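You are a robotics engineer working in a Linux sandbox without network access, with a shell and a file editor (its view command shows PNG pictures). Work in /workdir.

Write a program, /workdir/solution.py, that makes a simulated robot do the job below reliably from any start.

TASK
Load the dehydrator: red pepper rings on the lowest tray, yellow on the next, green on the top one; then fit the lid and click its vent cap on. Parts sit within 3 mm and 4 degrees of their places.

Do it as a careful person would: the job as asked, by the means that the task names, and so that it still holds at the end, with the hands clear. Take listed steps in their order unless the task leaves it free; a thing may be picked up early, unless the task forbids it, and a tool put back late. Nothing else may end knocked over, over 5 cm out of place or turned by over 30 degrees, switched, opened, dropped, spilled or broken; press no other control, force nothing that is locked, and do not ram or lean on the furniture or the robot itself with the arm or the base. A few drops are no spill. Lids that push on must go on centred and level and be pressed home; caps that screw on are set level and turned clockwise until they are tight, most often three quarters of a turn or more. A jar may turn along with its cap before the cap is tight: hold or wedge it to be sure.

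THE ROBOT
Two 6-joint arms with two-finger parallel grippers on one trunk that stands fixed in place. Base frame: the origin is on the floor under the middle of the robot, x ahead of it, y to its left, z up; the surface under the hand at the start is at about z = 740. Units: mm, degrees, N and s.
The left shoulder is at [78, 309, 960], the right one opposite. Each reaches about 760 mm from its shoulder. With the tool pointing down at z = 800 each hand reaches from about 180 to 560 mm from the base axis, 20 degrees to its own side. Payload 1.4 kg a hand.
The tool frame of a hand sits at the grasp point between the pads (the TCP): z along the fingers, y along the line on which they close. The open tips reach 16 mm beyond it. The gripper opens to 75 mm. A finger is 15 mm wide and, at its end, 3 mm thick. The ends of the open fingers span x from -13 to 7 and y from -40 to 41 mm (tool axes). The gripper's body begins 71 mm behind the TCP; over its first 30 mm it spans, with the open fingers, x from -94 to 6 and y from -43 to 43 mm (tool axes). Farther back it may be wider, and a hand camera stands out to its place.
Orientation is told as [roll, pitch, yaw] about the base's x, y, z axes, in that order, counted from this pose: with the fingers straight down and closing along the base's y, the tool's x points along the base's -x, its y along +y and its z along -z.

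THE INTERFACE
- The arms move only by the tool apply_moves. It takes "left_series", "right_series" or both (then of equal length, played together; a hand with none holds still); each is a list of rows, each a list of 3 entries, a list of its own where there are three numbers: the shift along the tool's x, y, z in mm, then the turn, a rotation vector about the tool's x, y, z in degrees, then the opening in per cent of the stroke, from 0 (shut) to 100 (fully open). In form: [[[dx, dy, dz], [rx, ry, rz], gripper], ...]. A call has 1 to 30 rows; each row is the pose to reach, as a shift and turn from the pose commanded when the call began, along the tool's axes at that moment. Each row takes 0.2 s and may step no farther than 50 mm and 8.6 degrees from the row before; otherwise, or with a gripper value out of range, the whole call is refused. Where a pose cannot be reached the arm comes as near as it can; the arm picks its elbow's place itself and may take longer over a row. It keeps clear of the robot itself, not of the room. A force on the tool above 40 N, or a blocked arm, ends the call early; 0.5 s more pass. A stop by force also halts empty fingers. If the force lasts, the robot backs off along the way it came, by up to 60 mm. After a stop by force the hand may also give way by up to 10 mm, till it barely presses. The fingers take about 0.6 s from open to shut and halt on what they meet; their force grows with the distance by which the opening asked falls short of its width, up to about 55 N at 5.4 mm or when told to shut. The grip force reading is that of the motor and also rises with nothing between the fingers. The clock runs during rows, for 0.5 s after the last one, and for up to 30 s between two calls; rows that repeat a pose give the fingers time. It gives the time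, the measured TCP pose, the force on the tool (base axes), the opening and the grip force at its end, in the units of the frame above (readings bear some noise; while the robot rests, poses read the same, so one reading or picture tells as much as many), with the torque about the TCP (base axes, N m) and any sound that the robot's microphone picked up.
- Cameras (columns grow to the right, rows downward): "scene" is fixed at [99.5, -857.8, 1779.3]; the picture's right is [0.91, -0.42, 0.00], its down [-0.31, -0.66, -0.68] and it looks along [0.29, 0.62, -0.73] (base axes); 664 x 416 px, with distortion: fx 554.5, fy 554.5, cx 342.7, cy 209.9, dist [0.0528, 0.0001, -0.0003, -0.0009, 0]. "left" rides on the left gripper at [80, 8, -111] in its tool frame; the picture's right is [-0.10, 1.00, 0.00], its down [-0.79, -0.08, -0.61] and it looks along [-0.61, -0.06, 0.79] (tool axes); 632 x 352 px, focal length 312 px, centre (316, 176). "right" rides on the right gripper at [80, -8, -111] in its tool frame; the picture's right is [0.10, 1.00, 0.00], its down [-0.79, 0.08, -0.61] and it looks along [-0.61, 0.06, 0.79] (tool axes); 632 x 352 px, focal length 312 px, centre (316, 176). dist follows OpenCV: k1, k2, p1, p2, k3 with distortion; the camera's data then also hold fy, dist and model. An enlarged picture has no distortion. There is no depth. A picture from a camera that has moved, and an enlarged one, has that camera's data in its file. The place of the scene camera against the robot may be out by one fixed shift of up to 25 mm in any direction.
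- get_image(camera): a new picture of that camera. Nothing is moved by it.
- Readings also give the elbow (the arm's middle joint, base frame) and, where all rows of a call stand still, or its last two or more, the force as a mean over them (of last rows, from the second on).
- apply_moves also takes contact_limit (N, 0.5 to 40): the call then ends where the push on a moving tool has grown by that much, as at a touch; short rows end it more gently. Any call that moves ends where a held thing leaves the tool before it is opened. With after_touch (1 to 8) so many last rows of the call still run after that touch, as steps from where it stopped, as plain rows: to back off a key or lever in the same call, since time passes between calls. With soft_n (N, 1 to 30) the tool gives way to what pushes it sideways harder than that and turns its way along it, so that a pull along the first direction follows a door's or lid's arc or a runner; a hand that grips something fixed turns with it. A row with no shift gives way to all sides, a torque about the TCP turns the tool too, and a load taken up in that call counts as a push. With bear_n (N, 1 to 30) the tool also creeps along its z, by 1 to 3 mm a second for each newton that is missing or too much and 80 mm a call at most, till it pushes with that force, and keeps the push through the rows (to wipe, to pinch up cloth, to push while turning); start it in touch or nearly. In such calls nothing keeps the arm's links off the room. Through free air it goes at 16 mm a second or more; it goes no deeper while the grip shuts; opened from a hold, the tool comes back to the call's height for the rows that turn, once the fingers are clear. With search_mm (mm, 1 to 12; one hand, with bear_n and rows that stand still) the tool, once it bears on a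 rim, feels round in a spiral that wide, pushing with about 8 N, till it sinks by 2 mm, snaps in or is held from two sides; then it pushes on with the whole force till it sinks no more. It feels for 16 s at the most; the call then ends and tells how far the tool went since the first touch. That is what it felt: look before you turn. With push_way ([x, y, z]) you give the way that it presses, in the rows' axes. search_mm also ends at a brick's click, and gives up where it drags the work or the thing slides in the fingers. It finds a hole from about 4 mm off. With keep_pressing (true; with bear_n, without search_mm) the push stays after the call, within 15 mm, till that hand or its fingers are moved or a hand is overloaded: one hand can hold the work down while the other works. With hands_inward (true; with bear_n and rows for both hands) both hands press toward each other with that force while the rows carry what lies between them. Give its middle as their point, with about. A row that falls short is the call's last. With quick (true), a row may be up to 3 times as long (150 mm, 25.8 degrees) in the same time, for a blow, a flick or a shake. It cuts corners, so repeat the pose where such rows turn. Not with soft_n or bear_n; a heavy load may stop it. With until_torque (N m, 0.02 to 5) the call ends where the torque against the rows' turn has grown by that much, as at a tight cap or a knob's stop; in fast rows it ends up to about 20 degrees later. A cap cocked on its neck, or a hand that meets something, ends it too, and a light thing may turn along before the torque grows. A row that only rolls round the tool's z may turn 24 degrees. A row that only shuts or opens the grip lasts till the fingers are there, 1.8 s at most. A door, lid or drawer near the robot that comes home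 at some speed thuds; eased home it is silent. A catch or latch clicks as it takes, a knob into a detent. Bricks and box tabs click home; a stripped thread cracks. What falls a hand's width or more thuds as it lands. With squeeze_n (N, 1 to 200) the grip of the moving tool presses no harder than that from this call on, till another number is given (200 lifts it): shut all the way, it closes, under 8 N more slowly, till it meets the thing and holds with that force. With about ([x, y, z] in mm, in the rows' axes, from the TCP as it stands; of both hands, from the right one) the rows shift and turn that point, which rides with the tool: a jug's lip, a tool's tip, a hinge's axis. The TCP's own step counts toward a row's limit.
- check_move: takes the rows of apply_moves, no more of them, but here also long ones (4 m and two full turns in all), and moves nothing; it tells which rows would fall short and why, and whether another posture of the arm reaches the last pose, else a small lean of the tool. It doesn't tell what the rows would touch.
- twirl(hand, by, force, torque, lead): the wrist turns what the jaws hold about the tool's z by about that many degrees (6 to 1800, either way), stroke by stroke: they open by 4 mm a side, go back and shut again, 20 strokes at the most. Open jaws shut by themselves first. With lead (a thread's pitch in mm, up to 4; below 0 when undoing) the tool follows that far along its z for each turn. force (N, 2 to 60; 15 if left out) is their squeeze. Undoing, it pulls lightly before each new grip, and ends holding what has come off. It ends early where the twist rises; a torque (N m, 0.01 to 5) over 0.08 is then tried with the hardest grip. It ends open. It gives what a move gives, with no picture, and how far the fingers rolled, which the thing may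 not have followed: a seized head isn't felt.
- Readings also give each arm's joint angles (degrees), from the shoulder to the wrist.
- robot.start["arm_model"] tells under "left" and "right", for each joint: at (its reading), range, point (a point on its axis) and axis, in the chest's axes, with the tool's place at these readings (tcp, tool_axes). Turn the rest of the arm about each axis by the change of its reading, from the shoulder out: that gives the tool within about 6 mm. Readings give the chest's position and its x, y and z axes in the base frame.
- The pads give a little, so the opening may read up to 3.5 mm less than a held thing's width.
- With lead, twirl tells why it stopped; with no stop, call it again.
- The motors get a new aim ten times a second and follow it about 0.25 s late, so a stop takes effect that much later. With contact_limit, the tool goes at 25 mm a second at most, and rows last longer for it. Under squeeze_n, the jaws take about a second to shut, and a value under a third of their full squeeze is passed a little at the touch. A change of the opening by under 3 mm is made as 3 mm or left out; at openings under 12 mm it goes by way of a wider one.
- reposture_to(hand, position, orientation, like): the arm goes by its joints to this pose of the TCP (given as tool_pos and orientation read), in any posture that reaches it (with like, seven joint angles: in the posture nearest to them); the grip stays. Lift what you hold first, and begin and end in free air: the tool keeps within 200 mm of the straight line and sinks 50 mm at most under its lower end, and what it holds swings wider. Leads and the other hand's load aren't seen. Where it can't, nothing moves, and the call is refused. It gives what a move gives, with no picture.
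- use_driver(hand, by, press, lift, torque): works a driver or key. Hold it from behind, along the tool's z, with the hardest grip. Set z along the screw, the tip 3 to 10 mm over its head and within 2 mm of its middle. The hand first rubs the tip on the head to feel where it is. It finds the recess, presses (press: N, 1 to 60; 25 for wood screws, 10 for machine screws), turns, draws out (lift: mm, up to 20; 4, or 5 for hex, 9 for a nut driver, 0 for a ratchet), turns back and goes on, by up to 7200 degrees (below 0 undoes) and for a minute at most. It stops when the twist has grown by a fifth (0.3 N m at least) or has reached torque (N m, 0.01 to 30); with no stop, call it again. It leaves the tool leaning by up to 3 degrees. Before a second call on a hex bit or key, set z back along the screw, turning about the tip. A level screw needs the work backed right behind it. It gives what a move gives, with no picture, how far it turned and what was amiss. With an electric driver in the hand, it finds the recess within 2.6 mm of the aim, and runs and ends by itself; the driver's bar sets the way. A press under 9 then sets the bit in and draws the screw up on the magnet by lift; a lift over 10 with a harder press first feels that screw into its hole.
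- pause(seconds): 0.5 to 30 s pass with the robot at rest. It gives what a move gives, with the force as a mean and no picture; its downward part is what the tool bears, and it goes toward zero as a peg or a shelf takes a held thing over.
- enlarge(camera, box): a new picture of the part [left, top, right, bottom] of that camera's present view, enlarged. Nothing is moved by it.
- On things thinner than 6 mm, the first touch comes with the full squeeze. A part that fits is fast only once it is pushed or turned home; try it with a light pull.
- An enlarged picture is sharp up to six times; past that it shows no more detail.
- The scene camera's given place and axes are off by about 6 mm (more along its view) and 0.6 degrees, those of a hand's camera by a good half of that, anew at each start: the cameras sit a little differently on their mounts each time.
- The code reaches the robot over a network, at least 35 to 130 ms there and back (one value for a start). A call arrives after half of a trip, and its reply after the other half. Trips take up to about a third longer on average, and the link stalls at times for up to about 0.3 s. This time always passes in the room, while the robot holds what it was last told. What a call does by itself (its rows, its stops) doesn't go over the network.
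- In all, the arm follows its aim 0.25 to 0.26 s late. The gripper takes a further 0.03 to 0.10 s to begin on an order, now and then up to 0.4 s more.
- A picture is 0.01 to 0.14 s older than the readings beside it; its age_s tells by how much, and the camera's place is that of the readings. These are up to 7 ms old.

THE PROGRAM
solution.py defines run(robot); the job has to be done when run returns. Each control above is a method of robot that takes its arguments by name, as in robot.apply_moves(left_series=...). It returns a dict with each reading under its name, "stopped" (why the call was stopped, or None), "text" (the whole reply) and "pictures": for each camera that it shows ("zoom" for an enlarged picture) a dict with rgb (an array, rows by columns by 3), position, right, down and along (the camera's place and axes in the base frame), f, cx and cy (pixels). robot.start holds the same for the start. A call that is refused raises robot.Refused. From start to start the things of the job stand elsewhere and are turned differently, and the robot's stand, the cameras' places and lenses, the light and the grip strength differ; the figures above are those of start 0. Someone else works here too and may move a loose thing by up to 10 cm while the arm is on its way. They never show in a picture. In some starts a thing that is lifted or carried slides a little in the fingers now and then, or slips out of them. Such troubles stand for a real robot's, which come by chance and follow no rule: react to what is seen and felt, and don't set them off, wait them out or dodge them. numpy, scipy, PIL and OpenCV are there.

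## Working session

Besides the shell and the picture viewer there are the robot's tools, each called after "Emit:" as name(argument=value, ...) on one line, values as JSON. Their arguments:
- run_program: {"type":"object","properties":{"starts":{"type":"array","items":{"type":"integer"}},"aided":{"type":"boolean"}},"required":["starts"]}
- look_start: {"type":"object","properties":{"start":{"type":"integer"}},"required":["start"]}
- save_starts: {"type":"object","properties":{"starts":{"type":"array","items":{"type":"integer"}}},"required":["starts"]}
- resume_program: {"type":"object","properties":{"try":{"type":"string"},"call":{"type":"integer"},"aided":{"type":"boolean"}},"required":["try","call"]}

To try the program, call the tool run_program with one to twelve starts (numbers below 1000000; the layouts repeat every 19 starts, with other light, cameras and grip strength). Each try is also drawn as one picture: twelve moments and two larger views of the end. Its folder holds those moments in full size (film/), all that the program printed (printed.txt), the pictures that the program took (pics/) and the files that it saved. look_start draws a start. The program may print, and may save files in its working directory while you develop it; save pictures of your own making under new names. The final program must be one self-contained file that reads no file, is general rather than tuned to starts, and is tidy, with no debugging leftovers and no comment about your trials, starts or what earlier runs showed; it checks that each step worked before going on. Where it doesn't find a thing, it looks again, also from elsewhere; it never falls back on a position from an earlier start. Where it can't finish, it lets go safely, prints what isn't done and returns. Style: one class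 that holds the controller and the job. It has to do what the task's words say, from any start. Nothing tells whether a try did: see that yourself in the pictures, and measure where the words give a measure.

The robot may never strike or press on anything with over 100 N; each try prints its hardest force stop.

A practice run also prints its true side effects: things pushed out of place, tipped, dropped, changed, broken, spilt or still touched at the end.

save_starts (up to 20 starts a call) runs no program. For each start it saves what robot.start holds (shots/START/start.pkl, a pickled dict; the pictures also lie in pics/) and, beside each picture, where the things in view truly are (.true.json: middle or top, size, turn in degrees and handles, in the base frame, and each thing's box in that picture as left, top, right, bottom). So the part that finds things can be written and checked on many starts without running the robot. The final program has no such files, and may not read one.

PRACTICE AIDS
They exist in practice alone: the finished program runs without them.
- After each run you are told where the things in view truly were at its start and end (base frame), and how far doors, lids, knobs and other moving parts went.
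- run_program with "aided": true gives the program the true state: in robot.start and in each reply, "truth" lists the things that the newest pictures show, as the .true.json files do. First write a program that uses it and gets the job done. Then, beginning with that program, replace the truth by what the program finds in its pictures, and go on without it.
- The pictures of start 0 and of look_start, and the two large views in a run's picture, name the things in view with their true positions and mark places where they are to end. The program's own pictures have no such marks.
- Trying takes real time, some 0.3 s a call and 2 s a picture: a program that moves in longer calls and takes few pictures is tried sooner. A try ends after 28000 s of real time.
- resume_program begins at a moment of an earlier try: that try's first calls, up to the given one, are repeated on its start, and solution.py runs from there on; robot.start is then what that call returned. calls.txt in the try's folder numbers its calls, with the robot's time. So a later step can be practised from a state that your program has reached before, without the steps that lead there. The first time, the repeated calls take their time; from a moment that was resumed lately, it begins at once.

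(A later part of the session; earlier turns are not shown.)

```bash
cd /workdir; grep -n -B14 -A22 "v207" runs/035_start38/log.txt | cut -c1-175; grep -n "FAILED" -B6 runs/035_start38/log.txt | cut -c1-175 | head -70
```

```text
335-   refit v202 tray [501.4 174.9 855.8] yaw -70.0 lean 0.2 d [-0.   0.1  0. ] m 0.87 s 0.62  | true [514. 169. 856.] -60.0 0
336-   grip 474 44.7 -> 44.6 0.1
337->check_part 475 tray
338-   refit v203 tray [501.1 174.4 854.9] yaw -70.2 lean 0.1 d [-0.4 -0.5 -0.9] m 0.93 s 0.86  | true [514. 169. 856.] -60.0 0
339->measure_drift 477
340-   refit v204 tray [501.8 175.6 855.6] yaw -69.8 lean 0.0 d [0.7 1.2 0.1] m 0.94 s 0.81  | true [514. 169. 856.] -60.0 0
341-<drift tray [ 0.77 -0.04] [1. 1.]
342-CHECKPOINT 3_add_part call 480 time 918.5
343->add_rings 480 yellow
344->check_rings 480 yellow
345-   refit v205 tray [501.5 175.1 855.4] yaw -69.9 lean 0.1 d [ 0.4  0.8 -0.1] m 0.94 s 0.84  | true [514. 169. 856.] -60.0 0
346-<check_rings empty 4
347->inspect 482 left yellow [669.8 246.5 757.6] yaw 37.4 lean 1.4
348->take 484 left yellow [665.2 246.9 755.9] yaw -51.8 lean 0.9 cost 12.0 tilt 30
349:   refit v207 yellow [663.4 249.3 753. ] yaw -52.6 lean 0.4 d [-1.8  2.3 -2.9] m 0.81 s 0.95  | true [673. 238. 756.] 37.0 0
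350-   refit v208 yellow [664.7 244.5 753.3] yaw -53.3 lean 0.6 d [ 1.4 -4.8  0.3] m 0.79 s 1.00  | true [673. 238. 756.] 37.0 0
351-   settle 1 moves [ 1.2 -0.5  0.1] [-0.  -0.4 -0.1]
352-   grip 491 0 -> 53.6 6.8
353-   refit v209 yellow [661.3 243.9 780.5] yaw -54.3 lean 0.5 d [ 2.4 -0.8  1.6] m 0.81 s 0.80  | true [667. 237. 780.] 37.0 1
354-   refit v210 yellow [542.  140.2 876.1] yaw -88.7 lean 1.1 d [-0.6  1.1  0.7] m 0.79 s 0.80  | true [555. 138. 874.] 3.0 1
355->guide 495 left yellow [540.3 136.6 841.3] yaw -89.5 lean 0.0 
356-   refit v211 tray [501.5 175.1 855.4] yaw -70.2 lean 0.0 d [ 1.1  3.4 -0.5] m 0.30 s 0.37 FAIL | true [511. 168. 856.] -60.0 0
357-<guide FAILED
358->set_aside 496 left
359->set_down 496 left yellow [455. 480. 756.] yaw 24.5 lean 0.0
360-   refit v212 yellow [458.  479.2 799.5] yaw 23.6 lean 0.9 d [ 0.1  0.2 -0.1] m 0.86 s 0.80  | true [477. 466. 800.] 114.0 1
361-   grip 502 65.6 -> 65.5 0.1
362->check_rings 503 yellow
363-   refit v213 tray [499.4 174.9 856.4] yaw -69.9 lean 0.2 d [-2.  -0.2  1. ] m 0.93 s 0.87  | true [511. 168. 856.] -60.0 0
364-<check_rings empty 4
365->inspect 505 left yellow [457.  479.3 756. ] yaw 24.3 lean 0.4
366->take 507 left yellow [457.6 477.6 756.3] yaw 25.6 lean 0.2 cost 2.7 tilt 5
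367-   refit v215 yellow [455.6 478.7 756.7] yaw 26.4 lean 1.3 d [-2.   1.1  0.3] m 0.78 s 1.00  | true [475. 468. 756.] 116.0 0
368-   refit v216 yellow [455.8 478.7 756.3] yaw 26.0 lean 1.4 d [ 0.2  0.1 -0.4] m 0.76 s 1.00  | true [475. 468. 756.] 116.0 0
369-   settle 0 moves [ 0.  -0.6 -0.5] [-0.1 -0.   0. ]
370-   grip 513 0 -> 51.5 8.6
371-   refit v217 yellow [456.5 478.1 796.9] yaw 27.0 lean 2.0 d [ 0.1 -0.7 -0.4] m 0.62 s 0.78  | true [475. 468. 797.] 116.0 0
32->inspect 119 left green [681.7  60.3 759.1] yaw 30.6 lean 1.7
33->drag 121 green [675.2  62.3 755.6] yaw 30.3 lean 1.4 cost 12.9 tilt 40
34-   refit v51 green [670.7  57.5 757.8] yaw 30.6 lean 0.7 d [-4.4 -4.8  2.2] m 0.86 s 0.93  | true [683.  56. 756.] -60.0 0
35-   refit v52 green [671.7  61.3 758.1] yaw 31.2 lean 0.8 d [0.9 3.8 0.3] m 0.85 s 0.85  | true [683.  56. 756.] -60.0 0
36-   settle 0 moves [-0.4 -0.1 -0.3] [ 0.1  0.2 -0. ]
37->inspect 136 left green [579.7 -15.8 758.1] yaw 31.2 lean 0.8
38:<inspect FAILED
--
227-   refit v148 red [460.1 212.8 814. ] yaw 90.8 lean 0.0 d [0.1 0.1 0. ] m 0.59 s 1.00  | true [475. 207. 815.] 91.0 0
228->in_place 362 red [460.2 135.7 814. ] yaw 0.0 lean 0.5 red [460.8 135.  814. ] yaw -179.5 lean 0.0
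229-   refit v149 tray [501.  176.2 828.3] yaw -38.9 lean 0.2 d [1.7 1.5 0.2] m 0.89 s 0.34  | true [513. 169. 829.] -39.0 0
230-   refit v150 red [462.  136.9 814.2] yaw 0.6 lean 0.0 d [ 0.  -0.2  0. ] m 0.61 s 1.00  | true [474. 130. 815.] 0.0 0
231->in_place 365 red [538.5 215.4 814.2] yaw 89.8 lean 0.1 red [539.6 215.  814.2] yaw -179.5 lean 0.0
232-   refit v151 tray [501.  176.2 828.3] yaw -39.2 lean 0.0 d [-3.9 -5.7  0.2] m 0.34 s 0.25 FAIL | true [513. 169. 829.] -39.0 0
233:<in_place FAILED
234->in_place 367 red [538.8 138.1 817. ] yaw 88.3 lean 0.3 red [540.3 137.2 814.2] yaw -179.5 lean 0.0
235-   refit v152 tray [503.4 175.8 829.3] yaw -38.7 lean 0.2 d [ 2.5 -0.4  1. ] m 0.93 s 0.23  | true [513. 169. 829.] -39.0 0
236-   refit v153 red [544.7 136.3 815.2] yaw 89.4 lean 0.0 d [ 3.5 -1.4  0. ] m 0.41 s 1.00  | true [553. 130. 815.] -1.0 0
237:<in_place FAILED
--
266-   refit v168 red [460.  212.8 814.1] yaw 90.6 lean 0.0 d [ 0.2 -0.1  0. ] m 0.62 s 1.00  | true [475. 207. 815.] 91.0 0
267->in_place 400 red [459.6 135.8 814.1] yaw -0.2 lean 0.3 red [460.5 134.9 814.1] yaw -179.5 lean 0.0
268-   refit v169 tray [500.6 176.5 828.7] yaw -38.7 lean 0.1 d [1.6 1.9 0.5] m 0.92 s 0.34  | true [513. 169. 829.] -39.0 0
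269-   refit v170 red [461.7 137.2 814.6] yaw 0.8 lean 0.0 d [ 0.4 -0.6  0. ] m 0.64 s 1.00  | true [474. 130. 815.] 0.0 0
270->in_place 403 red [538.3 215.6 814.6] yaw 89.2 lean 0.1 red [539.3 215.3 814.6] yaw -179.5 lean 0.0
271-   refit v171 tray [500.6 176.5 828.7] yaw -39.2 lean 0.0 d [-3.6 -4.9 -2. ] m 0.38 s 0.21 FAIL | true [513. 169. 829.] -39.0 0
272:<in_place FAILED
--
351-   settle 1 moves [ 1.2 -0.5  0.1] [-0.  -0.4 -0.1]
352-   grip 491 0 -> 53.6 6.8
353-   refit v209 yellow [661.3 243.9 780.5] yaw -54.3 lean 0.5 d [ 2.4 -0.8  1.6] m 0.81 s 0.80  | true [667. 237. 780.] 37.0 1
354-   refit v210 yellow [542.  140.2 876.1] yaw -88.7 lean 1.1 d [-0.6  1.1  0.7] m 0.79 s 0.80  | true [555. 138. 874.] 3.0 1
355->guide 495 left yellow [540.3 136.6 841.3] yaw -89.5 lean 0.0 
356-   refit v211 tray [501.5 175.1 855.4] yaw -70.2 lean 0.0 d [ 1.1  3.4 -0.5] m 0.30 s 0.37 FAIL | true [511. 168. 856.] -60.0 0
357:<guide FAILED
--
554->in_place 724 yellow [536.7 213.9 841.4] yaw 0.8 lean 0.1 yellow [538.5 214.2 841.4] yaw -179.5 lean 0.0
555-   refit v312 tray [501.4 174.4 856.2] yaw -69.8 lean 0.2 d [ 1.7 -0.8  0.7] m 0.92 s 0.33  | true [513. 168. 856.] -60.0 0
556-   refit v313 yellow [538.9 212.9 842.1] yaw -0.0 lean 0.0 d [ 0.4 -0.3  0. ] m 0.61 s 1.00  | true [550. 207. 842.] -91.0 0
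557->in_place 727 yellow [540.1 135.8 842.1] yaw 90.9 lean 0.1 yellow [540.9 135.6 842.1] yaw -179.5 lean 0.0
558-   refit v314 tray [504.9 173.6 858.7] yaw -70.0 lean 0.3 d [ 3.5 -0.9  2.5] m 0.88 s 0.23  | true [513. 168. 856.] -60.0 0
559-   refit v315 yellow [543.7 135.  844.6] yaw 90.9 lean 0.0 d [ 3.1 -1.5  0. ] m 0.24 s 1.00 FAIL | true [551. 129. 842.] 1.0 0
560:<in_place FAILED
```

```bash
cd /workdir; ls; ls src dev; wc -l src/*; cat mk.sh
```

```text
__pycache__
dev
mk.sh
pics
runs
shots
solution.py
src
start0
dev:
base.py
basefits.pkl
bf2.pkl
card.py
d_0_left.png
d_0_right.png
d_18_left.png
d_18_right.png
d_5_left.png
d_5_right.png
d_b0.png
d_b1.png
d_b2.png
d_b3.png
d_b4.png
d_b5.png
d_b6.png
d_b7.png
d_l0.png
d_l1.png
d_t0.png
d_t1.png
d_t2.png
d_t3.png
dbg.py
e1.py
e2.py
e3.py
e4.py
e5.py
e6.py
err010.pkl
ev.py
exp.py
full.py
k1.py
k10.py
k11.py
k2.py
k3.py
k4.py
k5.py
k6.py
k7.py
k8.py
k9.py
kin.py
lay.png
lay.py
lg.sh
m1.png
m2.png
mkstate.py
mont.py
o1.txt
o2.txt
off.py
p1.py
p35.py
p36.py
prep.py
prof.py
q1.py
q10.py
q11.py
q12.py
q13.py
q14.py
q2.py
q20.py
q21.py
q22.py
q23.py
q24.py
q25.py
q26.py
q27.py
q28.py
q29.py
q3.py
q30.py
q31.py
q32.py
q33.py
q34.py
q35.py
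q36.py
q37.py
q38.py
q39.py
q4.py
q40.py
q41.py
q5.py
q6.py
q7.py
q8.py
q9.py
r1.py
r10.py
r11.py
r12.py
r13.py
r14.py
r15.py
r16.py
r17.py
r18.py
r19.py
r2.py
r20.py
r21.py
r22.py
r23.py
r24.py
r25.py
r26.py
r27.py
r3.py
r4.py
r5.py
r6.py
r7.py
r8.py
r9.py
rep.py
src_027
src_029
src_034
state.pkl
sv.py
t1.py
t2.py
t3.py
t4.py
t5.py
t6.py
vis0.py
x1.py
x10.py
x2.py
x3.py
x4.py
x5.py
x6.py
x7.py
x8.py
x9.py

src:
a_head.py
b_0init.py
b_kin.py
c_see.py
c_see2.py
d_move.py
e_0plan.py
e_cal.py
e_cal2.py
f_track.py
g_grip.py
h_stack.py
i_hand.py
j_job.py
z_run.py
  102 src/a_head.py
   15 src/b_0init.py
   70 src/b_kin.py
  258 src/c_see.py
  135 src/c_see2.py
  139 src/d_move.py
  106 src/e_0plan.py
   44 src/e_cal.py
   28 src/e_cal2.py
  102 src/f_track.py
  130 src/g_grip.py
  163 src/h_stack.py
  221 src/i_hand.py
  159 src/j_job.py
    3 src/z_run.py
 1675 total
#!/bin/bash
# usage: mk.sh [experiment [checkpoint file]]
cd /workdir; cat src/[a-y]_*.py > solution.py
if [ -n "$1" ]; then cat dev/dbg.py >> solution.py
  if [ -n "$2" ]; then python3 -c "
import sys,base64,pickle
b=open('$2','rb').read();print('import base64;STATE=base64.b64decode(%r)'%base64.b64encode(b));print('call',pickle.loads(b)['ncall'],file=sys.stderr)" >> solution.py; fi
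  cat dev/$1.py >> solution.py
else cat src/z_*.py >> solution.py; fi
python3 -m py_compile solution.py && echo built
```

```bash
cd /workdir; cat src/a_head.py src/b_0init.py src/b_kin.py
```

```text
"""Loads a food dehydrator: three trays of pepper rings, the lid and its vent cap.

Lengths are in mm and angles in radians. A pose is a position and a rotation matrix in the robot's
base frame; the position of a thing is the middle of its top. "True" poses and joint angles are the
readings corrected by the calibration that the program makes from its own pictures.
"""
import itertools
from functools import partial
from types import SimpleNamespace as Record

import cv2
import numpy as np
from scipy.optimize import least_squares
from scipy.spatial.transform import Rotation

DEG = np.pi / 180
UP = np.array([0.0, 0.0, 1.0])
DOWN = np.diag([-1.0, 1.0, -1.0])

# The arms. Joints: turn, shoulder, elbow bend, wrist pitch, wrist side tilt, roll.
SHOULDER_OUT, SHOULDER_Z, UPPER_ARM, FOREARM, WRIST_LINK = 20.0, 960.0, 264.0, 252.24, 74.0
WRIST_TO_TCP = np.array([44.0, 0.0, 166.3])
JOINT_LOW = np.array([-140, -85, 8, -250, -85, -116]) * DEG
JOINT_HIGH = np.array([140, 115, 158, -80, 85, 116]) * DEG
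LEAST_BEND = 20 * DEG
BACKLASH, CREEP = np.array([0.11, 0.04, 0.02, 0.03, 0.04, 0.1]) * DEG, 0.9 * DEG
FRICTION_BAND = np.array([[-0.4, -1.3, -1.0, -0.75, -0.65, -0.8], [0.4, 1.75, 1.1, 0.85, 0.65, 0.85]]) * DEG
JERK = np.array([0.07, 0.15, 0.2, 0.13, 0.08, 0.09]) * DEG
PLATFORM_X, PLATFORM_Z, SHOULDER_RADIUS = 166.0, 869.0, 55.0
STROKE = 75.0
FINGERTIP = np.array([6.0, STROKE / 2, 16.0])
# What calibration finds: joint offsets, the camera's shift and turn and three sags.
ERROR_SPREAD = np.r_[[2.5 * DEG] * 6, [4.0] * 3, [0.35 * DEG] * 3, [0.8 * DEG] * 3]

# The things.
TABLE_Z, BOARD_Z, CARD_HALF_WIDTH = 740.0, 750.0, 225.0
COLOURS = ('red', 'yellow', 'green')
COUNT = dict(base=1, tray=3, red=4, yellow=4, green=4, lid=1, cap=1)
NAMES = dict(tray='tray', lid='lid', cap='vent cap', **{colour: colour + ' pepper ring' for colour in COLOURS})
HEIGHT = dict(base=62.0, tray=34.0, red=16.0, yellow=16.0, green=16.0, lid=38.5, cap=18.0)
RADIUS = dict(base=106.0, tray=100.0, red=28.0, yellow=28.0, green=28.0, lid=100.0, cap=22.0)
SYMMETRY = dict(base=90 * DEG, tray=10 * DEG, red=90 * DEG, yellow=90 * DEG, green=90 * DEG, lid=10 * DEG, cap=45 * DEG)
LOOSE = ('tray', *COLOURS, 'lid', 'cap')
# How each kind is held: the opening to take it with, how deep the fingertips reach below its top,
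# the squeeze in N and the most that the fingers may lean when it is put in its place.
RING_GRIP = Record(opening=72.0, depth=12.5, squeeze=6, most_tilt=35 * DEG, step=15 * DEG)
GRIPS = dict(red=RING_GRIP, yellow=RING_GRIP, green=RING_GRIP,
             tray=Record(opening=56.0, depth=26.0, squeeze=30, most_tilt=30 * DEG, step=10 * DEG),
             lid=Record(opening=56.0, depth=16.0, squeeze=30, most_tilt=25 * DEG, step=10 * DEG),
             cap=Record(opening=62.0, depth=14.0, squeeze=25, most_tilt=15 * DEG, step=15 * DEG))
WIDTH = dict(tray=34.0, red=53.0, yellow=53.0, green=53.0, lid=34.0, cap=43.0)
TILTS = np.arange(-30, 56, 5) * DEG
HOVER, TRAVEL_ROOM, NUDGE_DEPTH = 40.0, 30.0, 14.0
LEAST_VOTES = dict(tray=0.3, lid=0.18)
LEAST_MATCH = dict(base=0.6, tray=0.6, red=0.45, yellow=0.45, green=0.45, lid=0.55, cap=0.6)
GRID_DEPTH, HUB_DEPTH, PLATE_DEPTH, RING_PLACE = 30.1, 7.7, 27.6, 55.0
# How high the top of a part stands over the top of the one that it is fitted to, and how deep it goes in.
RISE, ENGAGE = dict(tray=27.0, lid=31.0, cap=6.0), dict(tray=7.5, lid=8.0, cap=12.0)
# How deep under the top of the stack a thing that has come to lie on it has its foot.
FOOT_DEPTH = dict(tray=4.0, lid=4.5, cap=21.0, **dict.fromkeys(COLOURS, GRID_DEPTH))
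# Where the fingertips drag a thing: so far from its middle, so deep under its top, and pressed so much deeper.
DRAGS = dict(tray=(68, 14, 0), lid=(70, PLATE_DEPTH, 6), **dict.fromkeys(COLOURS, (0, 14, 4)))
# The costs up to which a grip is easy, and up to which taking a thing and placing it is handy.
EASY, HANDY = 6.5, 11.0
PRESS_FORCES = (16, 22, 28)
MOST_SHIFT, MOST_TURN, MOST_DRIFT, PLAY = 3.0, 4 * DEG, 1.3, 1.6
# The label on the base's front: depths under the rim on it and on the wall beside it, and half its width.
LABEL_DEPTHS, LABEL_HALF_ANGLE = ((-22, -32, -42), (-13, -52)), 30 * DEG

# A pepper ring's outer and inner edges as (radius at the four notches, bulge of the lobes, height).
RING_EDGES = ((24.3, 3.3, 0), (19.55, 2.9, 0), (23.2, 3.3, -16), (19.35, 2.9, -16))

# Circular edges as (radius, height, brighter side, bluer side), where +1 is the outer side and 0 either.
RIM = [(100.1, 0, -1, 0), (96.85, 0, 1, 0)]
CIRCLES = dict(
    base=RIM + [(12 + 9 * k + 4 * j, -8.8, 2 * j - 1, 0) for k in range(9) for j in (0, 1)],
    tray=RIM + [(17.1, -HUB_DEPTH, -1, 0), (12.85, -HUB_DEPTH, 1, 0)]
    + [(27 + 10.5 * k + 1.13 * j, -GRID_DEPTH, -j, 0) for k in range(6) for j in (-1, 1)],
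    lid=[(17.8, 0, 0, 0), (12.85, 0, 0, 0), (16.9, -24.7, 0, 0), (100.2, -PLATE_DEPTH, 0, -1), (100.2, -32.5, 0, -1)],
    cap=[(21.5, -2.3, 0, 0), (21.4, -18.1, 0, 0)])
# The edges of one of the eight dark slots on the cap, as points and normals in plan view.
SLOT = [(x, 1.07 * y, 0, y) for x in (7.5, 10, 12.5, 14.5) for y in (-1, 1)] + [(6, 0, -1, 0), (16.1, 0, 1, 0)]

# The room that things take, as hollow cylinders (inner radius, outer radius, top).
SOLIDS = dict(tray=[(92, 100, 0), (0, 21, -HUB_DEPTH), (0, 100, -GRID_DEPTH)], lid=[(0, 17.8, 0), (0, 100, -PLATE_DEPTH)])

# Views for calibration as (distance, turn, tilt, side tilt), and patches of the table to search.
CALIBRATION_VIEWS = dict(
    left=[(350, 0, 0, 0), (330, 50, 10, 0), (340, 25, 25, 0), (260, 0, -10, 0), (340, -25, 25, 0), (330, -50, 10, 0),
          (260, 0, 5, 20), (260, 0, 5, -20), (300, 0, 30, 0)],
    right=[(400, 0, 10, 0), (420, 25, 15, 0), (480, 0, 30, 0), (420, -25, 15, 0), (350, 0, 20, 0), (450, 0, 20, 15),
           (450, 0, 20, -15), (400, 0, 40, 0)])
PATCHES = np.array([(x, y, BOARD_Z) for y in (620, 300, 0, -280) for x in (300, 480, 660)])


class Trouble(Exception):
    """A step that cannot be done."""


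class DehydratorJob:
    """The controller of both arms, and the job."""

    def __init__(self, robot):
        self.robot = robot
        self.left, self.right = self.arms = [
            Record(name=name, axis=np.array([60.0, y, 0.0]), q=None, command=None, grip=STROKE, held=None, calibrated=False, failures=[],
                   slack=np.zeros(6), band=FRICTION_BAND.copy(), errors=0 * ERROR_SPREAD, shift=np.zeros(3), white=np.ones(3, 'f4'))
            for name, y in (('left', 300.0), ('right', -300.0))]
        self.snapped = False
        self.read(robot.start)
        for arm in self.arms:
            arm.camera = self.camera_of(arm, robot.start['pictures'][arm.name])
        self.outlines = {kind: self.outline(kind) for kind in COUNT}
        self.things, self.stack = [], []
        self.base = self.board = self.table = self.card_foot = self.gauge = None
        self.drift = np.zeros(3)

    # ---------------------------------------------------------------- geometry

    @staticmethod
    def turn(axis, angle):
        """Rotation matrices about a coordinate axis (0, 1 or 2), for any array of angles."""
        angle = np.asarray(angle, float)
        i, j = (axis + 1) % 3, (axis + 2) % 3
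        rot = np.zeros(angle.shape + (3, 3))
        rot[..., axis, axis] = 1
        rot[..., i, i] = rot[..., j, j] = np.cos(angle)
        rot[..., j, i] = np.sin(angle)
        rot[..., i, j] = -np.sin(angle)
        return rot

    @staticmethod
    def matrix(vector):
        return Rotation.from_rotvec(vector).as_matrix()

    @staticmethod
    def vector(rot):
        return Rotation.from_matrix(rot).as_rotvec()

    @staticmethod
    def wrap(angle, period=2 * np.pi):
        return (angle + period / 2) % period - period / 2

    @staticmethod
    def gap(a, b):
        """Distance in plan view."""
        return np.linalg.norm(np.asarray(a)[..., :2] - np.asarray(b)[..., :2], axis=-1)

    @staticmethod
    def heading(vector):
        return np.arctan2(vector[..., 1], vector[..., 0])

    @staticmethod
    def lean(rot):
        return np.arccos(np.clip(rot[2, 2], -1, 1))

    def level(self, rot):
        """The rotation that is left when the lean is taken out."""
        return self.turn(2, np.arctan2(rot[1, 0] - rot[0, 1], rot[0, 0] + rot[1, 1]))

    def tool_axes(self, heading, tilt):
        """The fingers point down, leaning by tilt toward heading, and close across it."""
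        return self.turn(2, heading) @ self.turn(1, -np.asarray(tilt)) @ DOWN

    def forward(self, arm, q):
        """Tool poses for joint angles."""
        fore, pitch = q[..., 1] + q[..., 2], q[..., 1:4].sum(-1)
        out = SHOULDER_OUT + UPPER_ARM * np.sin(q[..., 1]) + FOREARM * np.sin(fore) - WRIST_LINK * np.sin(pitch)
        z = SHOULDER_Z + UPPER_ARM * np.cos(q[..., 1]) + FOREARM * np.cos(fore) - WRIST_LINK * np.cos(pitch)
        wrist = arm.axis + np.stack([out * np.cos(q[..., 0]), out * np.sin(q[..., 0]), z], -1)
        rot = self.turn(2, q[..., 0]) @ self.turn(1, pitch) @ self.turn(0, q[..., 4]) @ self.turn(2, q[..., 5]) @ DOWN
        return wrist + rot @ WRIST_TO_TCP, rot

    def inverse(self, arm, pos, rot, least_bend=0.0):
        """Joint angles for tool poses; a pose out of reach gets the least bend of the elbow."""
        wrist = pos - rot @ WRIST_TO_TCP - arm.axis
        turn = self.heading(wrist)
        m = self.turn(2, -turn) @ rot @ DOWN
        pitch = np.arctan2(m[..., 0, 2], m[..., 2, 2])
        out = np.hypot(wrist[..., 0], wrist[..., 1]) + WRIST_LINK * np.sin(pitch) - SHOULDER_OUT
        up = wrist[..., 2] + WRIST_LINK * np.cos(pitch) - SHOULDER_Z
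        bend = np.arccos(np.clip((out ** 2 + up ** 2 - UPPER_ARM ** 2 - FOREARM ** 2) / (2 * UPPER_ARM * FOREARM),
                                 -1, np.cos(least_bend)))
        shoulder = np.arctan2(out, up) - np.arctan2(FOREARM * np.sin(bend), UPPER_ARM + FOREARM * np.cos(bend))
        side, roll = -np.arcsin(np.clip(m[..., 1, 2], -1, 1)), np.arctan2(m[..., 1, 0], m[..., 1, 1])
        return np.stack([turn, shoulder, bend, pitch - shoulder - bend, side, roll], -1)
```

```bash
cd /workdir; cat src/c_see.py src/c_see2.py
```

```text
    # ---------------------------------------------------------------- pictures

    def look(self, arm, at=None, radius=0.0):
        """A picture of the hand's camera, enlarged about a point if one is given."""
        box = None if at is None else self.zoom_box(arm, at, radius)
        reply = self.robot.enlarge(camera=arm.name, box=box) if box else self.robot.get_image(camera=arm.name)
        self.read(reply)
        return self.view_of(arm, reply['pictures']['zoom' if box else arm.name])

    def zoom_box(self, arm, at, radius):
        view = self.place_camera(Record(arm=arm, q=arm.q, slack=arm.slack, f=arm.camera.f, centre=arm.camera.centre))
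        height, width = arm.camera.shape
        around = np.linspace(0, 2 * np.pi, 16)
        pixels = self.project(view, at + radius * np.c_[np.cos(around), np.sin(around), 0 * around])
        size = np.array([width, height]) * max(1 / 6, (np.ptp(pixels, axis=0) / (width, height)).max())
        if size[0] > 0.85 * width:
            return None
        corner = np.clip((pixels.min(0) + pixels.max(0) - size) / 2, 0, (width, height) - size)
        return [int(v) for v in (*corner, *(corner + size))]

    def camera_of(self, arm, picture):
        """A camera's data, with its place told in the tool's frame."""
        pos, rot = self.forward(arm, arm.q)
        left, _, right = np.linalg.svd(np.array([picture['right'], picture['down'], picture['along']]).T)
        return Record(mount=rot.T @ (picture['position'] - pos), axes=rot.T @ left @ right, **self.lens(picture))

    @staticmethod
    def lens(picture):
        return dict(f=picture['f'], centre=np.array([picture['cx'], picture['cy']]) - 0.5, shape=picture['rgb'].shape[:2])

    def view_of(self, arm, picture):
        view = Record(arm=arm, q=arm.q, slack=arm.slack, opening=arm.opening, **self.lens(picture))
        view.rgb = cv2.GaussianBlur(picture['rgb'].astype('f4'), (0, 0), 0.7) * arm.white
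        view.grey = view.rgb.mean(2)
        view.tones = np.dstack([view.grey, 100 * np.log((view.rgb[..., 2] + 6) / (view.rgb[..., 0] + 6))])
        self.place_camera(view)
        rays = (np.dstack([*np.meshgrid(*map(np.arange, view.shape[::-1])), np.full(view.shape, view.f)]) - (*view.centre, 0)) @ view.rot.T
        drop = min(PLATFORM_Z - view.pos[2], 0)
        view.free = np.float32(view.pos[0] + rays[..., 0] * drop / np.minimum(rays[..., 2], -1) > PLATFORM_X)
        for part in self.gripper_parts(view.opening, 2.0 if arm.calibrated else 6.0):
            cv2.fillConvexPoly(view.free, cv2.convexHull(self.project(view, view.tcp + part @ view.tool.T).astype('i4')), 0)
        return view

    def place_camera(self, view, errors=None):
        """Gives the view the true poses of its tool and camera."""
        errors = view.arm.errors if errors is None else errors
        view.tcp, view.tool = self.forward(view.arm, view.q + self.bias(errors, view.q) - BACKLASH * view.slack)
        view.pos = view.tcp + view.tool @ (view.arm.camera.mount + errors[6:9])
        view.rot = view.tool @ self.matrix(errors[9:12]) @ view.arm.camera.axes
        return view

    @staticmethod
    def gripper_parts(opening, margin):
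        """Corner points, in the tool's frame, of convex pieces that cover the gripper."""
        half = opening / 2
        parts = [[(x, y, z) for x in (-94, 6 + margin) for y in (-half - 30, half + 30) for z in (margin - 71, -100)]]
        cuts = [(16 + margin, -6, 3), (-10, -22, 6), (-35, -48, 17), (-68, -94, 35)]
        for side, upper in itertools.product((-1, 1), range(3)):
            parts.append([(x, side * y, z) for z, back, thick in cuts[upper:upper + 2]
                          for x in (back - margin, 6 + margin) for y in (half - margin, half + thick + margin)])
        return [np.array(part, float) for part in parts]

    @staticmethod
    def project(view, points):
        local = (points - view.pos) @ view.rot
        return local[..., :2] / np.maximum(local[..., 2:], 5) * view.f + view.centre

    @staticmethod
    def sample(image, pixels):
        shape = pixels.shape[:-1] + image.shape[2:]
        if not pixels.size:
            return np.zeros(shape, 'f4')
        grid = np.clip(pixels, -99, 9999).reshape(-1, pixels.shape[-2], 2).astype('f4')
        return cv2.remap(image, grid, None, cv2.INTER_LINEAR).reshape(shape)

    def plan_view(self, view, image, centre, half, step):
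        """The picture as seen from above at the height of centre, and which of its cells are in sight."""
        line = np.arange(-half, half + step / 2, step)
        cells = centre + np.stack([*np.meshgrid(line, line), np.zeros((len(line),) * 2)], -1)
        pixels = self.project(view, cells)
        return self.sample(image, pixels), self.sample(view.free, pixels) > 0.99, cells

    # ---------------------------------------------------------------- fitting outlines to pictures

    def outline(self, kind):
        """Edge points of a thing as rows of position, outward normal, brighter side and bluer side."""
        rows = []
        if kind in COLOURS:
            angle = np.arange(2.5, 360, 5) * DEG
            for notch, bulge, z in RING_EDGES:
                radius, rise = notch + bulge * abs(np.sin(2 * angle)), 2 * bulge * np.cos(2 * angle) * np.sign(np.sin(2 * angle))
                facing = angle - np.arctan2(rise, radius)
                rows.append(np.c_[radius * np.cos(angle), radius * np.sin(angle), z + 0 * angle,
                                  np.cos(facing), np.sin(facing), np.zeros((len(angle), 3))])
        for radius, z, *sides in CIRCLES.get(kind, ()):
            angle = np.linspace(0, 2 * np.pi, int(np.clip(1.5 * radius, 40, 120)), endpoint=False)
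            normal = np.c_[np.cos(angle), np.sin(angle), 0 * angle]
            rows.append(np.c_[radius * normal + z * UP, normal, np.tile(sides, (len(angle), 1))])
        if kind == 'cap':
            slot = np.array([(x, y, 0, *normal, 0, 1, 0) for x, y, *normal in SLOT], float)
            rows += [np.c_[slot[:, :3] @ rot, slot[:, 3:6] @ rot, slot[:, 6:]] for rot in self.turn(2, np.arange(8) * 45 * DEG)]
        return np.vstack(rows)

    def in_sight(self, view, thing, points):
        """Those edge points that are not behind the thing's own wall or hub."""
        def passes(z):
            return np.hypot(*(points[:, :2] + (z - depth) / (eye[2] - depth) * (eye[:2] - points[:, :2])).T)

        eye, depth = (view.pos - thing.pos) @ thing.rot, points[:, 2:3]
        facing = ((eye - points[:, :3]) * points[:, 3:6]).sum(1)
        if thing.kind in COLOURS:
            seen = np.where(np.hypot(*points[:, :2].T) > 22.7, facing > 0.2 * eye[2], passes(0) < 18)
        elif thing.kind in ('lid', 'cap'):
            seen = (points[:, 2] > -9) | ((facing > 8) != (points[:, 2] == -PLATE_DEPTH))
        else:
            seen = passes(0) < 95
        if thing.kind == 'tray':
            seen &= (np.min([passes(z) for z in (-8, -16, -24)], 0) > 19) | (points[:, 2] > -9)
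        return points[seen | (points[:, 2] > -1)]

    def slope(self, view, pixels, across, sides):
        """How strongly the picture changes across an edge, in the sense that the edge should have."""
        signed, slope = sides.any(-1), 0
        if signed.any():
            slope = ((self.sample(view.tones, pixels + 0.6 * across) - self.sample(view.tones, pixels - 0.6 * across)) * sides).sum(-1)
        if signed.all():
            return slope
        ahead, behind = self.sample(view.rgb, pixels + 0.6 * across), self.sample(view.rgb, pixels - 0.6 * across)
        change = ahead - behind
        either = 180 * np.linalg.norm(change - 0.65 * change.mean(-1, keepdims=True), axis=-1) / ((ahead + behind).mean(-1) + 50)
        return np.where(signed, slope, either)

    def edge_frame(self, view, pos, rot, points):
        """Pixels of edge points, unit vectors across the edges, and pixels per mm along these."""
        place = pos[..., None, :] + points[:, :3] @ np.swapaxes(rot, -1, -2)
        normal = points[:, 3:6] @ np.swapaxes(rot, -1, -2)
        pixels = self.project(view, place)
        across = (self.project(view, place + np.cross(normal, rot[..., None, :, 2])) - pixels)[..., ::-1] * (1, -1)
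        across /= np.linalg.norm(across, axis=-1, keepdims=True) + 1e-9
        scale = ((self.project(view, place + normal) - pixels) * across).sum(-1)
        return pixels, across * np.sign(scale)[..., None], abs(scale)

    def find_edges(self, view, thing, points, reach):
        """The best edge within reach (mm) of each point; tells which were in view and which were found."""
        pixels, across, scale = self.edge_frame(view, thing.pos, thing.rot, points)
        window = np.maximum(reach * scale, 1.5)[:, None]
        steps = np.linspace(-1, 1, 2 * int(np.clip(2 * window.max(), 4, 30)) + 1) * (window + 0.5)
        line = pixels[:, None] + steps[..., None] * across[:, None]
        slope = self.slope(view, line, across[:, None], points[:, None, 6:])
        seen = self.sample(view.free, line).min(1) > 0.99
        best = np.clip((slope * np.exp(-0.5 * (steps / window) ** 2)).argmax(1), 1, steps.shape[1] - 2)
        row = np.arange(len(points))
        before, peak, after = (slope[row, best + k] for k in (-1, 0, 1))
        curve = np.minimum(before - 2 * peak + after, -1e-6)
        shift = steps[row, best] + np.clip(0.5 * (before - after) / curve, -1, 1) * (steps[:, 1] - steps[:, 0])
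        return pixels + shift[:, None] * across, across, seen, seen & (peak > 1.5) & (curve < -1e-5)

    def best_pose(self, view, thing, shifts, turns):
        """The thing moved by that shift and turn (of two equally long lists) which meets the most edges."""
        points = self.in_sight(view, thing, self.outlines[thing.kind])
        points = points[::1 + len(points) // 250]
        pos, rot, score = thing.pos + shifts, self.matrix(turns) @ thing.rot, np.zeros(len(shifts))
        for batch in np.array_split(np.arange(len(shifts)), 1 + len(shifts) // 400):
            pixels, across, _ = self.edge_frame(view, pos[batch], rot[batch], points)
            score[batch] = (np.tanh(self.slope(view, pixels, across, points[:, 6:]) / 20) * self.sample(view.free, pixels)).sum(1)
        return Record(kind=thing.kind, pos=pos[score.argmax()], rot=rot[score.argmax()])

    def fit(self, view, start, reaches, prior=None, spread=(30, 10 * DEG)):
        """Fits a thing's outline to the picture, keeping its height and lean near the prior's by spread.

        The result tells the share of the edge points in view that fit, and the share in view."""
        prior = prior or start
        thing = Record(kind=start.kind, pos=start.pos, rot=start.rot, match=0.0, shown=0.0)
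        stiffness = np.diag(1 / np.array([50, 50, spread[0], spread[1], spread[1], 1 if start.kind in COLOURS + ('cap',) else 1e-3]) ** 2)
        for reach in reaches:
            points = self.in_sight(view, thing, self.outlines[thing.kind])
            found, across, seen, good = self.find_edges(view, thing, points, reach)
            if good.sum() < 15:
                thing.match = 0.0
                return thing
            found, across, local = found[good], across[good], points[good, :3]
            pixel = max(1.0, view.f / view.arm.camera.f) ** 0.5
            for _ in range(4):
                lever = local @ thing.rot.T
                pixels = self.project(view, thing.pos + lever)
                miss = ((pixels - found) * across).sum(1)
                moves = np.stack([((self.project(view, thing.pos + lever + 0.1 * axis) - pixels) * across).sum(1) * 10
                                  for axis in np.eye(3)], 1)
                moves = np.c_[moves, np.cross(lever, moves)]
                noise = max(1.5 * np.median(abs(miss)), 0.3 * pixel)
                weight = min(1.0, 30 / len(miss)) / (noise ** 2 + miss ** 2)
                offset = np.r_[thing.pos - prior.pos, self.vector(thing.rot @ prior.rot.T)]
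                step = -np.linalg.solve(moves.T @ (moves * weight[:, None]) + stiffness,
                                        moves.T @ (weight * miss) + stiffness @ offset)
                thing.pos, thing.rot = thing.pos + step[:3], self.matrix(step[3:]) @ thing.rot
            thing.match, thing.shown = (abs(miss) < 0.7 * pixel).sum() / seen.sum(), seen.mean()
        return thing

    @staticmethod
    def peaks(score, count, apart):
        score = score.copy()
        for _ in range(count):
            row, column = np.unravel_index(score.argmax(), score.shape)
            yield row, column, score[row, column]
            cv2.circle(score, (int(column), int(row)), int(apart), -1e9, -1)

    def round_centres(self, view, centre, half, inner, outer, count):
        """Places about which the edges between two radii run in circles."""
        step = 1.0 if outer < 30 else 1.5
        plan, seen, cells = self.plan_view(view, view.grey, centre, half + outer, step)
        plan = np.log(cv2.GaussianBlur(plan, (0, 0), 0.7) + 25)
        edge = cv2.Sobel(plan, -1, 1, 0) + 1j * cv2.Sobel(plan, -1, 0, 1)
        edge = edge ** 2 / (abs(edge) ** 2 + 0.04) * cv2.erode(seen.astype('u1'), np.ones((5, 5)))
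        line = np.arange(-int(outer / step), int(outer / step) + 1) * step
        ray = line[None] + 1j * line[:, None]
        kernel = ray ** 2 / (abs(ray) + 0.1) ** 3 * (abs(ray) >= inner) * (abs(ray) <= outer)
        score = cv2.filter2D(edge.real, -1, kernel.real) + cv2.filter2D(edge.imag, -1, kernel.imag)
        score[self.gap(cells, centre) > half] = -1e9
        return [cells[row, column] for row, column, _ in self.peaks(score, count, 2 * outer / 3 / step)]

    def follow_circles(self, view, middle):
        """Refines the middle and lean of the base's deck so that the edges on it run in circles."""
        rows, columns = np.nonzero(cv2.erode(view.free, np.ones((5, 5))))
        slope = np.stack([cv2.Scharr(view.grey, -1, *order)[rows, columns] for order in ((1, 0), (0, 1))], 1)
        pixels, strength = np.c_[columns, rows] - view.centre, np.linalg.norm(slope, axis=1) + 1e-6
        rays = np.c_[pixels, np.full(len(rows), view.f)] @ view.rot.T
        planes = np.c_[slope, -(slope * pixels).sum(1) / view.f] @ view.rot.T

        def spokes(x, chosen):
            centre, normal = middle + (x[0], x[1], 0), self.matrix([x[2], x[3], 0])[:, 2]
            depth = (centre - view.pos) @ normal / np.minimum(rays[chosen] @ normal, -1e-3)
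            return view.pos + rays[chosen] * depth[:, None] - centre, np.cross(planes[chosen], normal)

        def misses(x, chosen):
            spoke, tangent = spokes(x, chosen)
            return (spoke * tangent).sum(1) / np.linalg.norm(spoke, axis=1) / np.linalg.norm(tangent, axis=1)

        x, strong = np.zeros(4), np.flatnonzero(strength > 100)
        for tolerance in (0.3, 0.1, 0.04):
            near = strong[abs(np.linalg.norm(spokes(x, strong)[0], axis=1) - 48) < 36]
            if len(near) < 200:
                break
            near = near[strength[near] > np.median(strength[near])]
            x = least_squares(misses, x, args=(near[::1 + len(near) // 800],), loss='cauchy', f_scale=tolerance,
                              bounds=([-60, -60, -0.25, -0.25], [60, 60, 0.25, 0.25]), x_scale=[1, 1, 0.01, 0.01], max_nfev=15).x
        return middle + (x[0], x[1], 0), self.matrix([x[2], x[3], 0])

    def find_base(self, view, centre, half):
        """The base by the rings on its deck; works with a camera that is not yet calibrated."""
        for middle in self.round_centres(view, centre - 8.8 * UP, half, 24, 84, 3):
            middle, rot = self.follow_circles(view, middle)
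            shifts = (middle - view.pos) * np.linspace(-0.2, 0.2, 61)[:, None]
            guess = self.best_pose(view, Record(kind='base', pos=middle + 8.8 * rot[:, 2], rot=rot), shifts, 0 * shifts)
            base = self.fit(view, guess, (3, 3, 2, 1.5))
            if base.match > 0.75 and base.shown > 0.4:
                return base
        return None


    # ---------------------------------------------------------------- finding things

    def locate(self, view, thing, reach, spread=(30, 10 * DEG), turns=(0.0,)):
        """Fits the thing within reach (mm) of where it is thought to be, trying the given turns about its axis."""
        step = max(1.0, 0.9 * np.linalg.norm(thing.pos - view.pos) / view.arm.camera.f)
        line = np.arange(-(reach // step), reach // step + 1) * step
        grid = np.array([cell for cell in itertools.product(line, line, turns) if np.hypot(*cell[:2]) <= reach + step / 2])
        guess = self.best_pose(view, thing, grid * (1, 1, 0), np.outer(grid[:, 2], thing.rot[:, 2]))
        return self.fit(view, guess, (2.5, 1.5, 1.2, 1), thing, spread)

    def spots(self, view, image, centre, half, inside, outside, least):
        """Places where the image is higher between the radii inside than in nearly all parts of the band outside."""
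        step = inside[1] / 12
        plan, seen, cells = self.plan_view(view, image, centre, half + outside[1], step)
        line = np.arange(-int(outside[1] / step), int(outside[1] / step) + 1) * step
        ray = line[None] + 1j * line[:, None]

        def means(band):
            for sector in range(6):
                kernel = (abs(ray) >= band[0]) & (abs(ray) <= band[1]) & (np.angle(ray) // (60 * DEG) % 6 == sector)
                total, share = (cv2.filter2D(part.astype('f4'), -1, kernel / kernel.sum()) for part in (plan * seen, seen))
                yield np.where(share > 0.3, total / np.maximum(share, 0.3), np.nan)

        within, around = np.sort(list(means(inside)), axis=0), -np.sort(-np.array(list(means(outside))), axis=0)
        score = np.nan_to_num(within[:5].mean(0) - around[1:5].mean(0)) * (self.gap(cells, centre) < half)
        return [cells[row, column] for row, column, value in self.peaks(score, 14, 1.5 * inside[1] / step) if value > least]

    def circle_votes(self, view, kind, centre, half, least):
        """Places at the height of centre where the picture has the edges of this kind of thing."""
        step, outline = 1.5, self.outlines[kind][self.outlines[kind][:, 6:].any(1)]
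        levels, score = np.unique(outline[:, 2]), 0
        for z in levels:
            points = outline[outline[:, 2] == z]
            image = np.log(view.grey + 15) if points[:, 6].any() else view.tones[..., 1] / 100
            plan, seen, cells = self.plan_view(view, image, centre + z * UP, half + 100, step)
            edge = np.array([cv2.Sobel(plan, -1, *order) for order in ((1, 0), (0, 1))]) * cv2.erode(seen.astype('u1'), np.ones((3, 3)))
            edge /= np.hypot(*edge) + 0.5
            for axis in (0, 1):
                kernel = np.zeros((141, 141), 'f4')
                np.add.at(kernel, tuple(70 + np.round(points[:, 1::-1] / step).astype(int).T), points[:, 3 + axis] * points[:, 6:].sum(1))
                score += cv2.filter2D(edge[axis], -1, kernel / len(points) / len(levels), borderType=cv2.BORDER_CONSTANT)
        score *= self.gap(cells, centre) < half
        return [np.r_[cells[row, column, :2], centre[2]] for row, column, value in self.peaks(score, 4, 100 / step) if value > least]

    @staticmethod
    def tints(rgb):
        """How much colours look like a pepper, like something grey and like the cutting board (0 to 1)."""
        red, green, blue = np.moveaxis(np.log(rgb + 6), -1, 0)
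        pepper = np.max([(red - green - 0.55) / 0.4, (green - blue - 0.65) / 0.5, (green - np.maximum(red, blue)) / 0.12], 0)
        grey = np.exp(-(np.maximum(red - blue, 0) / 0.3) ** 2)
        return Record(pepper=np.clip(pepper, 0, 1), grey=grey, board=np.clip((2 * green - red - blue) / 0.12, 0, 1))

    def ring_colour(self, view, ring):
        """The colour of a fitted ring, by its top or its wall; None if too little of it fits and looks like pepper."""
        top, foot = self.outlines[ring.kind].reshape(2, 144, -1)
        best, share = None, 1 - ring.match
        for points in ((top[:72, :3] + top[72:, :3]) / 2, self.in_sight(view, ring, foot)[:, :3] + 7 * UP):
            pixels = self.project(view, ring.pos + points @ ring.rot.T)
            colours = self.sample(view.rgb, pixels)[self.sample(view.free, pixels) > 0.99]
            pepper = self.tints(colours).pepper > 0.4
            if len(colours) >= 15 and pepper.mean() > share:
                best, share = np.maximum(colours + 1 - colours[:, 2:] / 2, 1)[pepper], pepper.mean()
        return None if best is None else COLOURS[np.searchsorted((0.45, 1.0), np.median(best[:, 1] / best[:, 0]))]

    def find_ring(self, view, middle):
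        """The ring whose wall is seen about that point; it may lie higher or lower than thought, or lean on something."""
        found, turns, ray = [], np.arange(-45, 45, 10) * DEG, (view.pos - middle) / (view.pos - middle)[2]
        spread = (8, 8 * DEG) if np.linalg.norm(middle - view.pos) < 300 else (2, 2 * DEG)
        guesses = [(np.eye(3), reach, higher) for reach, higher in ((7, 0), (18, 0), (12, 7), (12, 14), (12, -8))]
        guesses += [(rot, 8, 3) for rot in self.matrix(self.turn(2, np.arange(6) * 60 * DEG)[:, 0] * 17 * DEG)]
        for rot, reach, higher in guesses:
            if middle[2] + higher > TABLE_Z + 3 and all(ring.match < 0.75 for ring in found):
                found.append(self.locate(view, Record(kind='red', pos=middle + higher * ray + 8 * rot[:, 2], rot=rot), reach, spread, turns))
        return max(found, key=lambda ring: ring.match - 0.2 * self.lean(ring.rot) - 0.008 * abs(ring.pos[2] - 8 - middle[2]))

    def is_print(self, view, middle):
        """Whether the line of sight to a point meets the card, which has drawings of the parts."""
        return self.card_distance(np.linspace(view.pos, middle, 20)).min() < 8

    def turn_to_spokes(self, view, tray):
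        """Gives a tray the turn of its 36 spokes."""
        angle = np.arange(360) * DEG
        points = np.vstack([np.c_[radius * np.cos(angle), radius * np.sin(angle), np.full(360, -GRID_DEPTH), angle] for radius in (53, 64, 74)])
        points = self.in_sight(view, tray, points)
        pixels = self.project(view, tray.pos + points[:, :3] @ tray.rot.T)
        seen = self.sample(view.free, pixels) > 0.99
        if seen.sum() > 60:
            light = np.log(self.sample(view.grey, pixels)[seen] + 10)
            tray.rot = tray.rot @ self.turn(2, np.angle((light - light.mean()) @ np.exp(36j * points[seen, 3])) / 36)

    def front_of_base(self, views):
        """The heading of the dark label on the base's wall."""
        angle, total, count = np.arange(720) * DEG / 2, 0, 1e-6
        ring = RADIUS['base'] * np.c_[np.cos(angle), np.sin(angle), 0 * angle]
        for view, middle in views:
            label, wall = (self.project(view, middle + ring + np.array(depths)[:, None, None] * UP) for depths in LABEL_DEPTHS)
            eye = view.pos - middle - ring
            facing = np.maximum((eye * ring).sum(1) / np.linalg.norm(eye, axis=1) / RADIUS['base'] - 0.25, 0)
            weight = facing * (self.sample(view.free, np.vstack([label, wall])).min(0) > 0.99)
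            dark = 1 - self.sample(view.grey, label).mean(0) / (self.sample(view.grey, wall).mean(0) + 1)
            total, count = total + weight * (np.clip(dark / 0.4, 0, 1) - 0.5), count + weight
        box = abs(self.wrap(angle[:, None] - angle)) < LABEL_HALF_ANGLE
        return angle[(box @ (total / (count + 0.02))).argmax()]

    @staticmethod
    def along_sight(view, point, z):
        """The point moved along the line of sight to that height."""
        return point + (point - view.pos) * (z - point[2]) / (point[2] - view.pos[2])

    def on_floor(self, view, point, height):
        """The point moved along the line of sight to that height over the table or board, unless it is on the stack."""
        return point if point[2] - height > BOARD_Z + 20 else self.along_sight(view, point, self.floor(point) + height)

    def discover(self, view, centre, half, kinds):
        """All things of these kinds that the picture shows within half of centre, a point of the floor."""
        found, tints = [], self.tints(view.rgb)
        if set(kinds) & set(COLOURS):
            for middle in self.spots(view, tints.pepper, centre + 9 * UP, half, (18, 28), (37, 44), 0.2):
                if not self.is_print(view, middle):
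                    ring = self.find_ring(view, self.on_floor(view, middle, 8))
                    ring.kind = self.ring_colour(view, ring)
                    found.append(ring)
        if 'cap' in kinds:
            for middle in self.spots(view, tints.grey, centre + 12 * UP, half, (0, 18), (32, 40), 0.3):
                cap = Record(kind='cap', pos=self.on_floor(view, middle, 13) + 5 * UP, rot=np.eye(3))
                found.append(self.locate(view, cap, 8, (3, 2 * DEG), np.arange(0, 45, 5) * DEG))
        for kind in {'tray', 'lid'} & set(kinds):
            for top in self.circle_votes(view, kind, centre + HEIGHT[kind] * UP, half, LEAST_VOTES[kind]):
                part = self.locate(view, Record(kind=kind, pos=self.on_floor(view, top, HEIGHT[kind]), rot=np.eye(3)), 12, (8, 3 * DEG))
                tray = part if kind == 'tray' else self.locate(view, Record(kind='tray', pos=part.pos + HUB_DEPTH * UP, rot=np.eye(3)), 5, (8, 3 * DEG))
                found.append(tray if tray.match > 0.5 else part)
        return [thing for thing in found if thing.kind in kinds and thing.match > LEAST_MATCH[thing.kind] and thing.shown > 0.5
                and not self.is_print(view, thing.pos)]
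```

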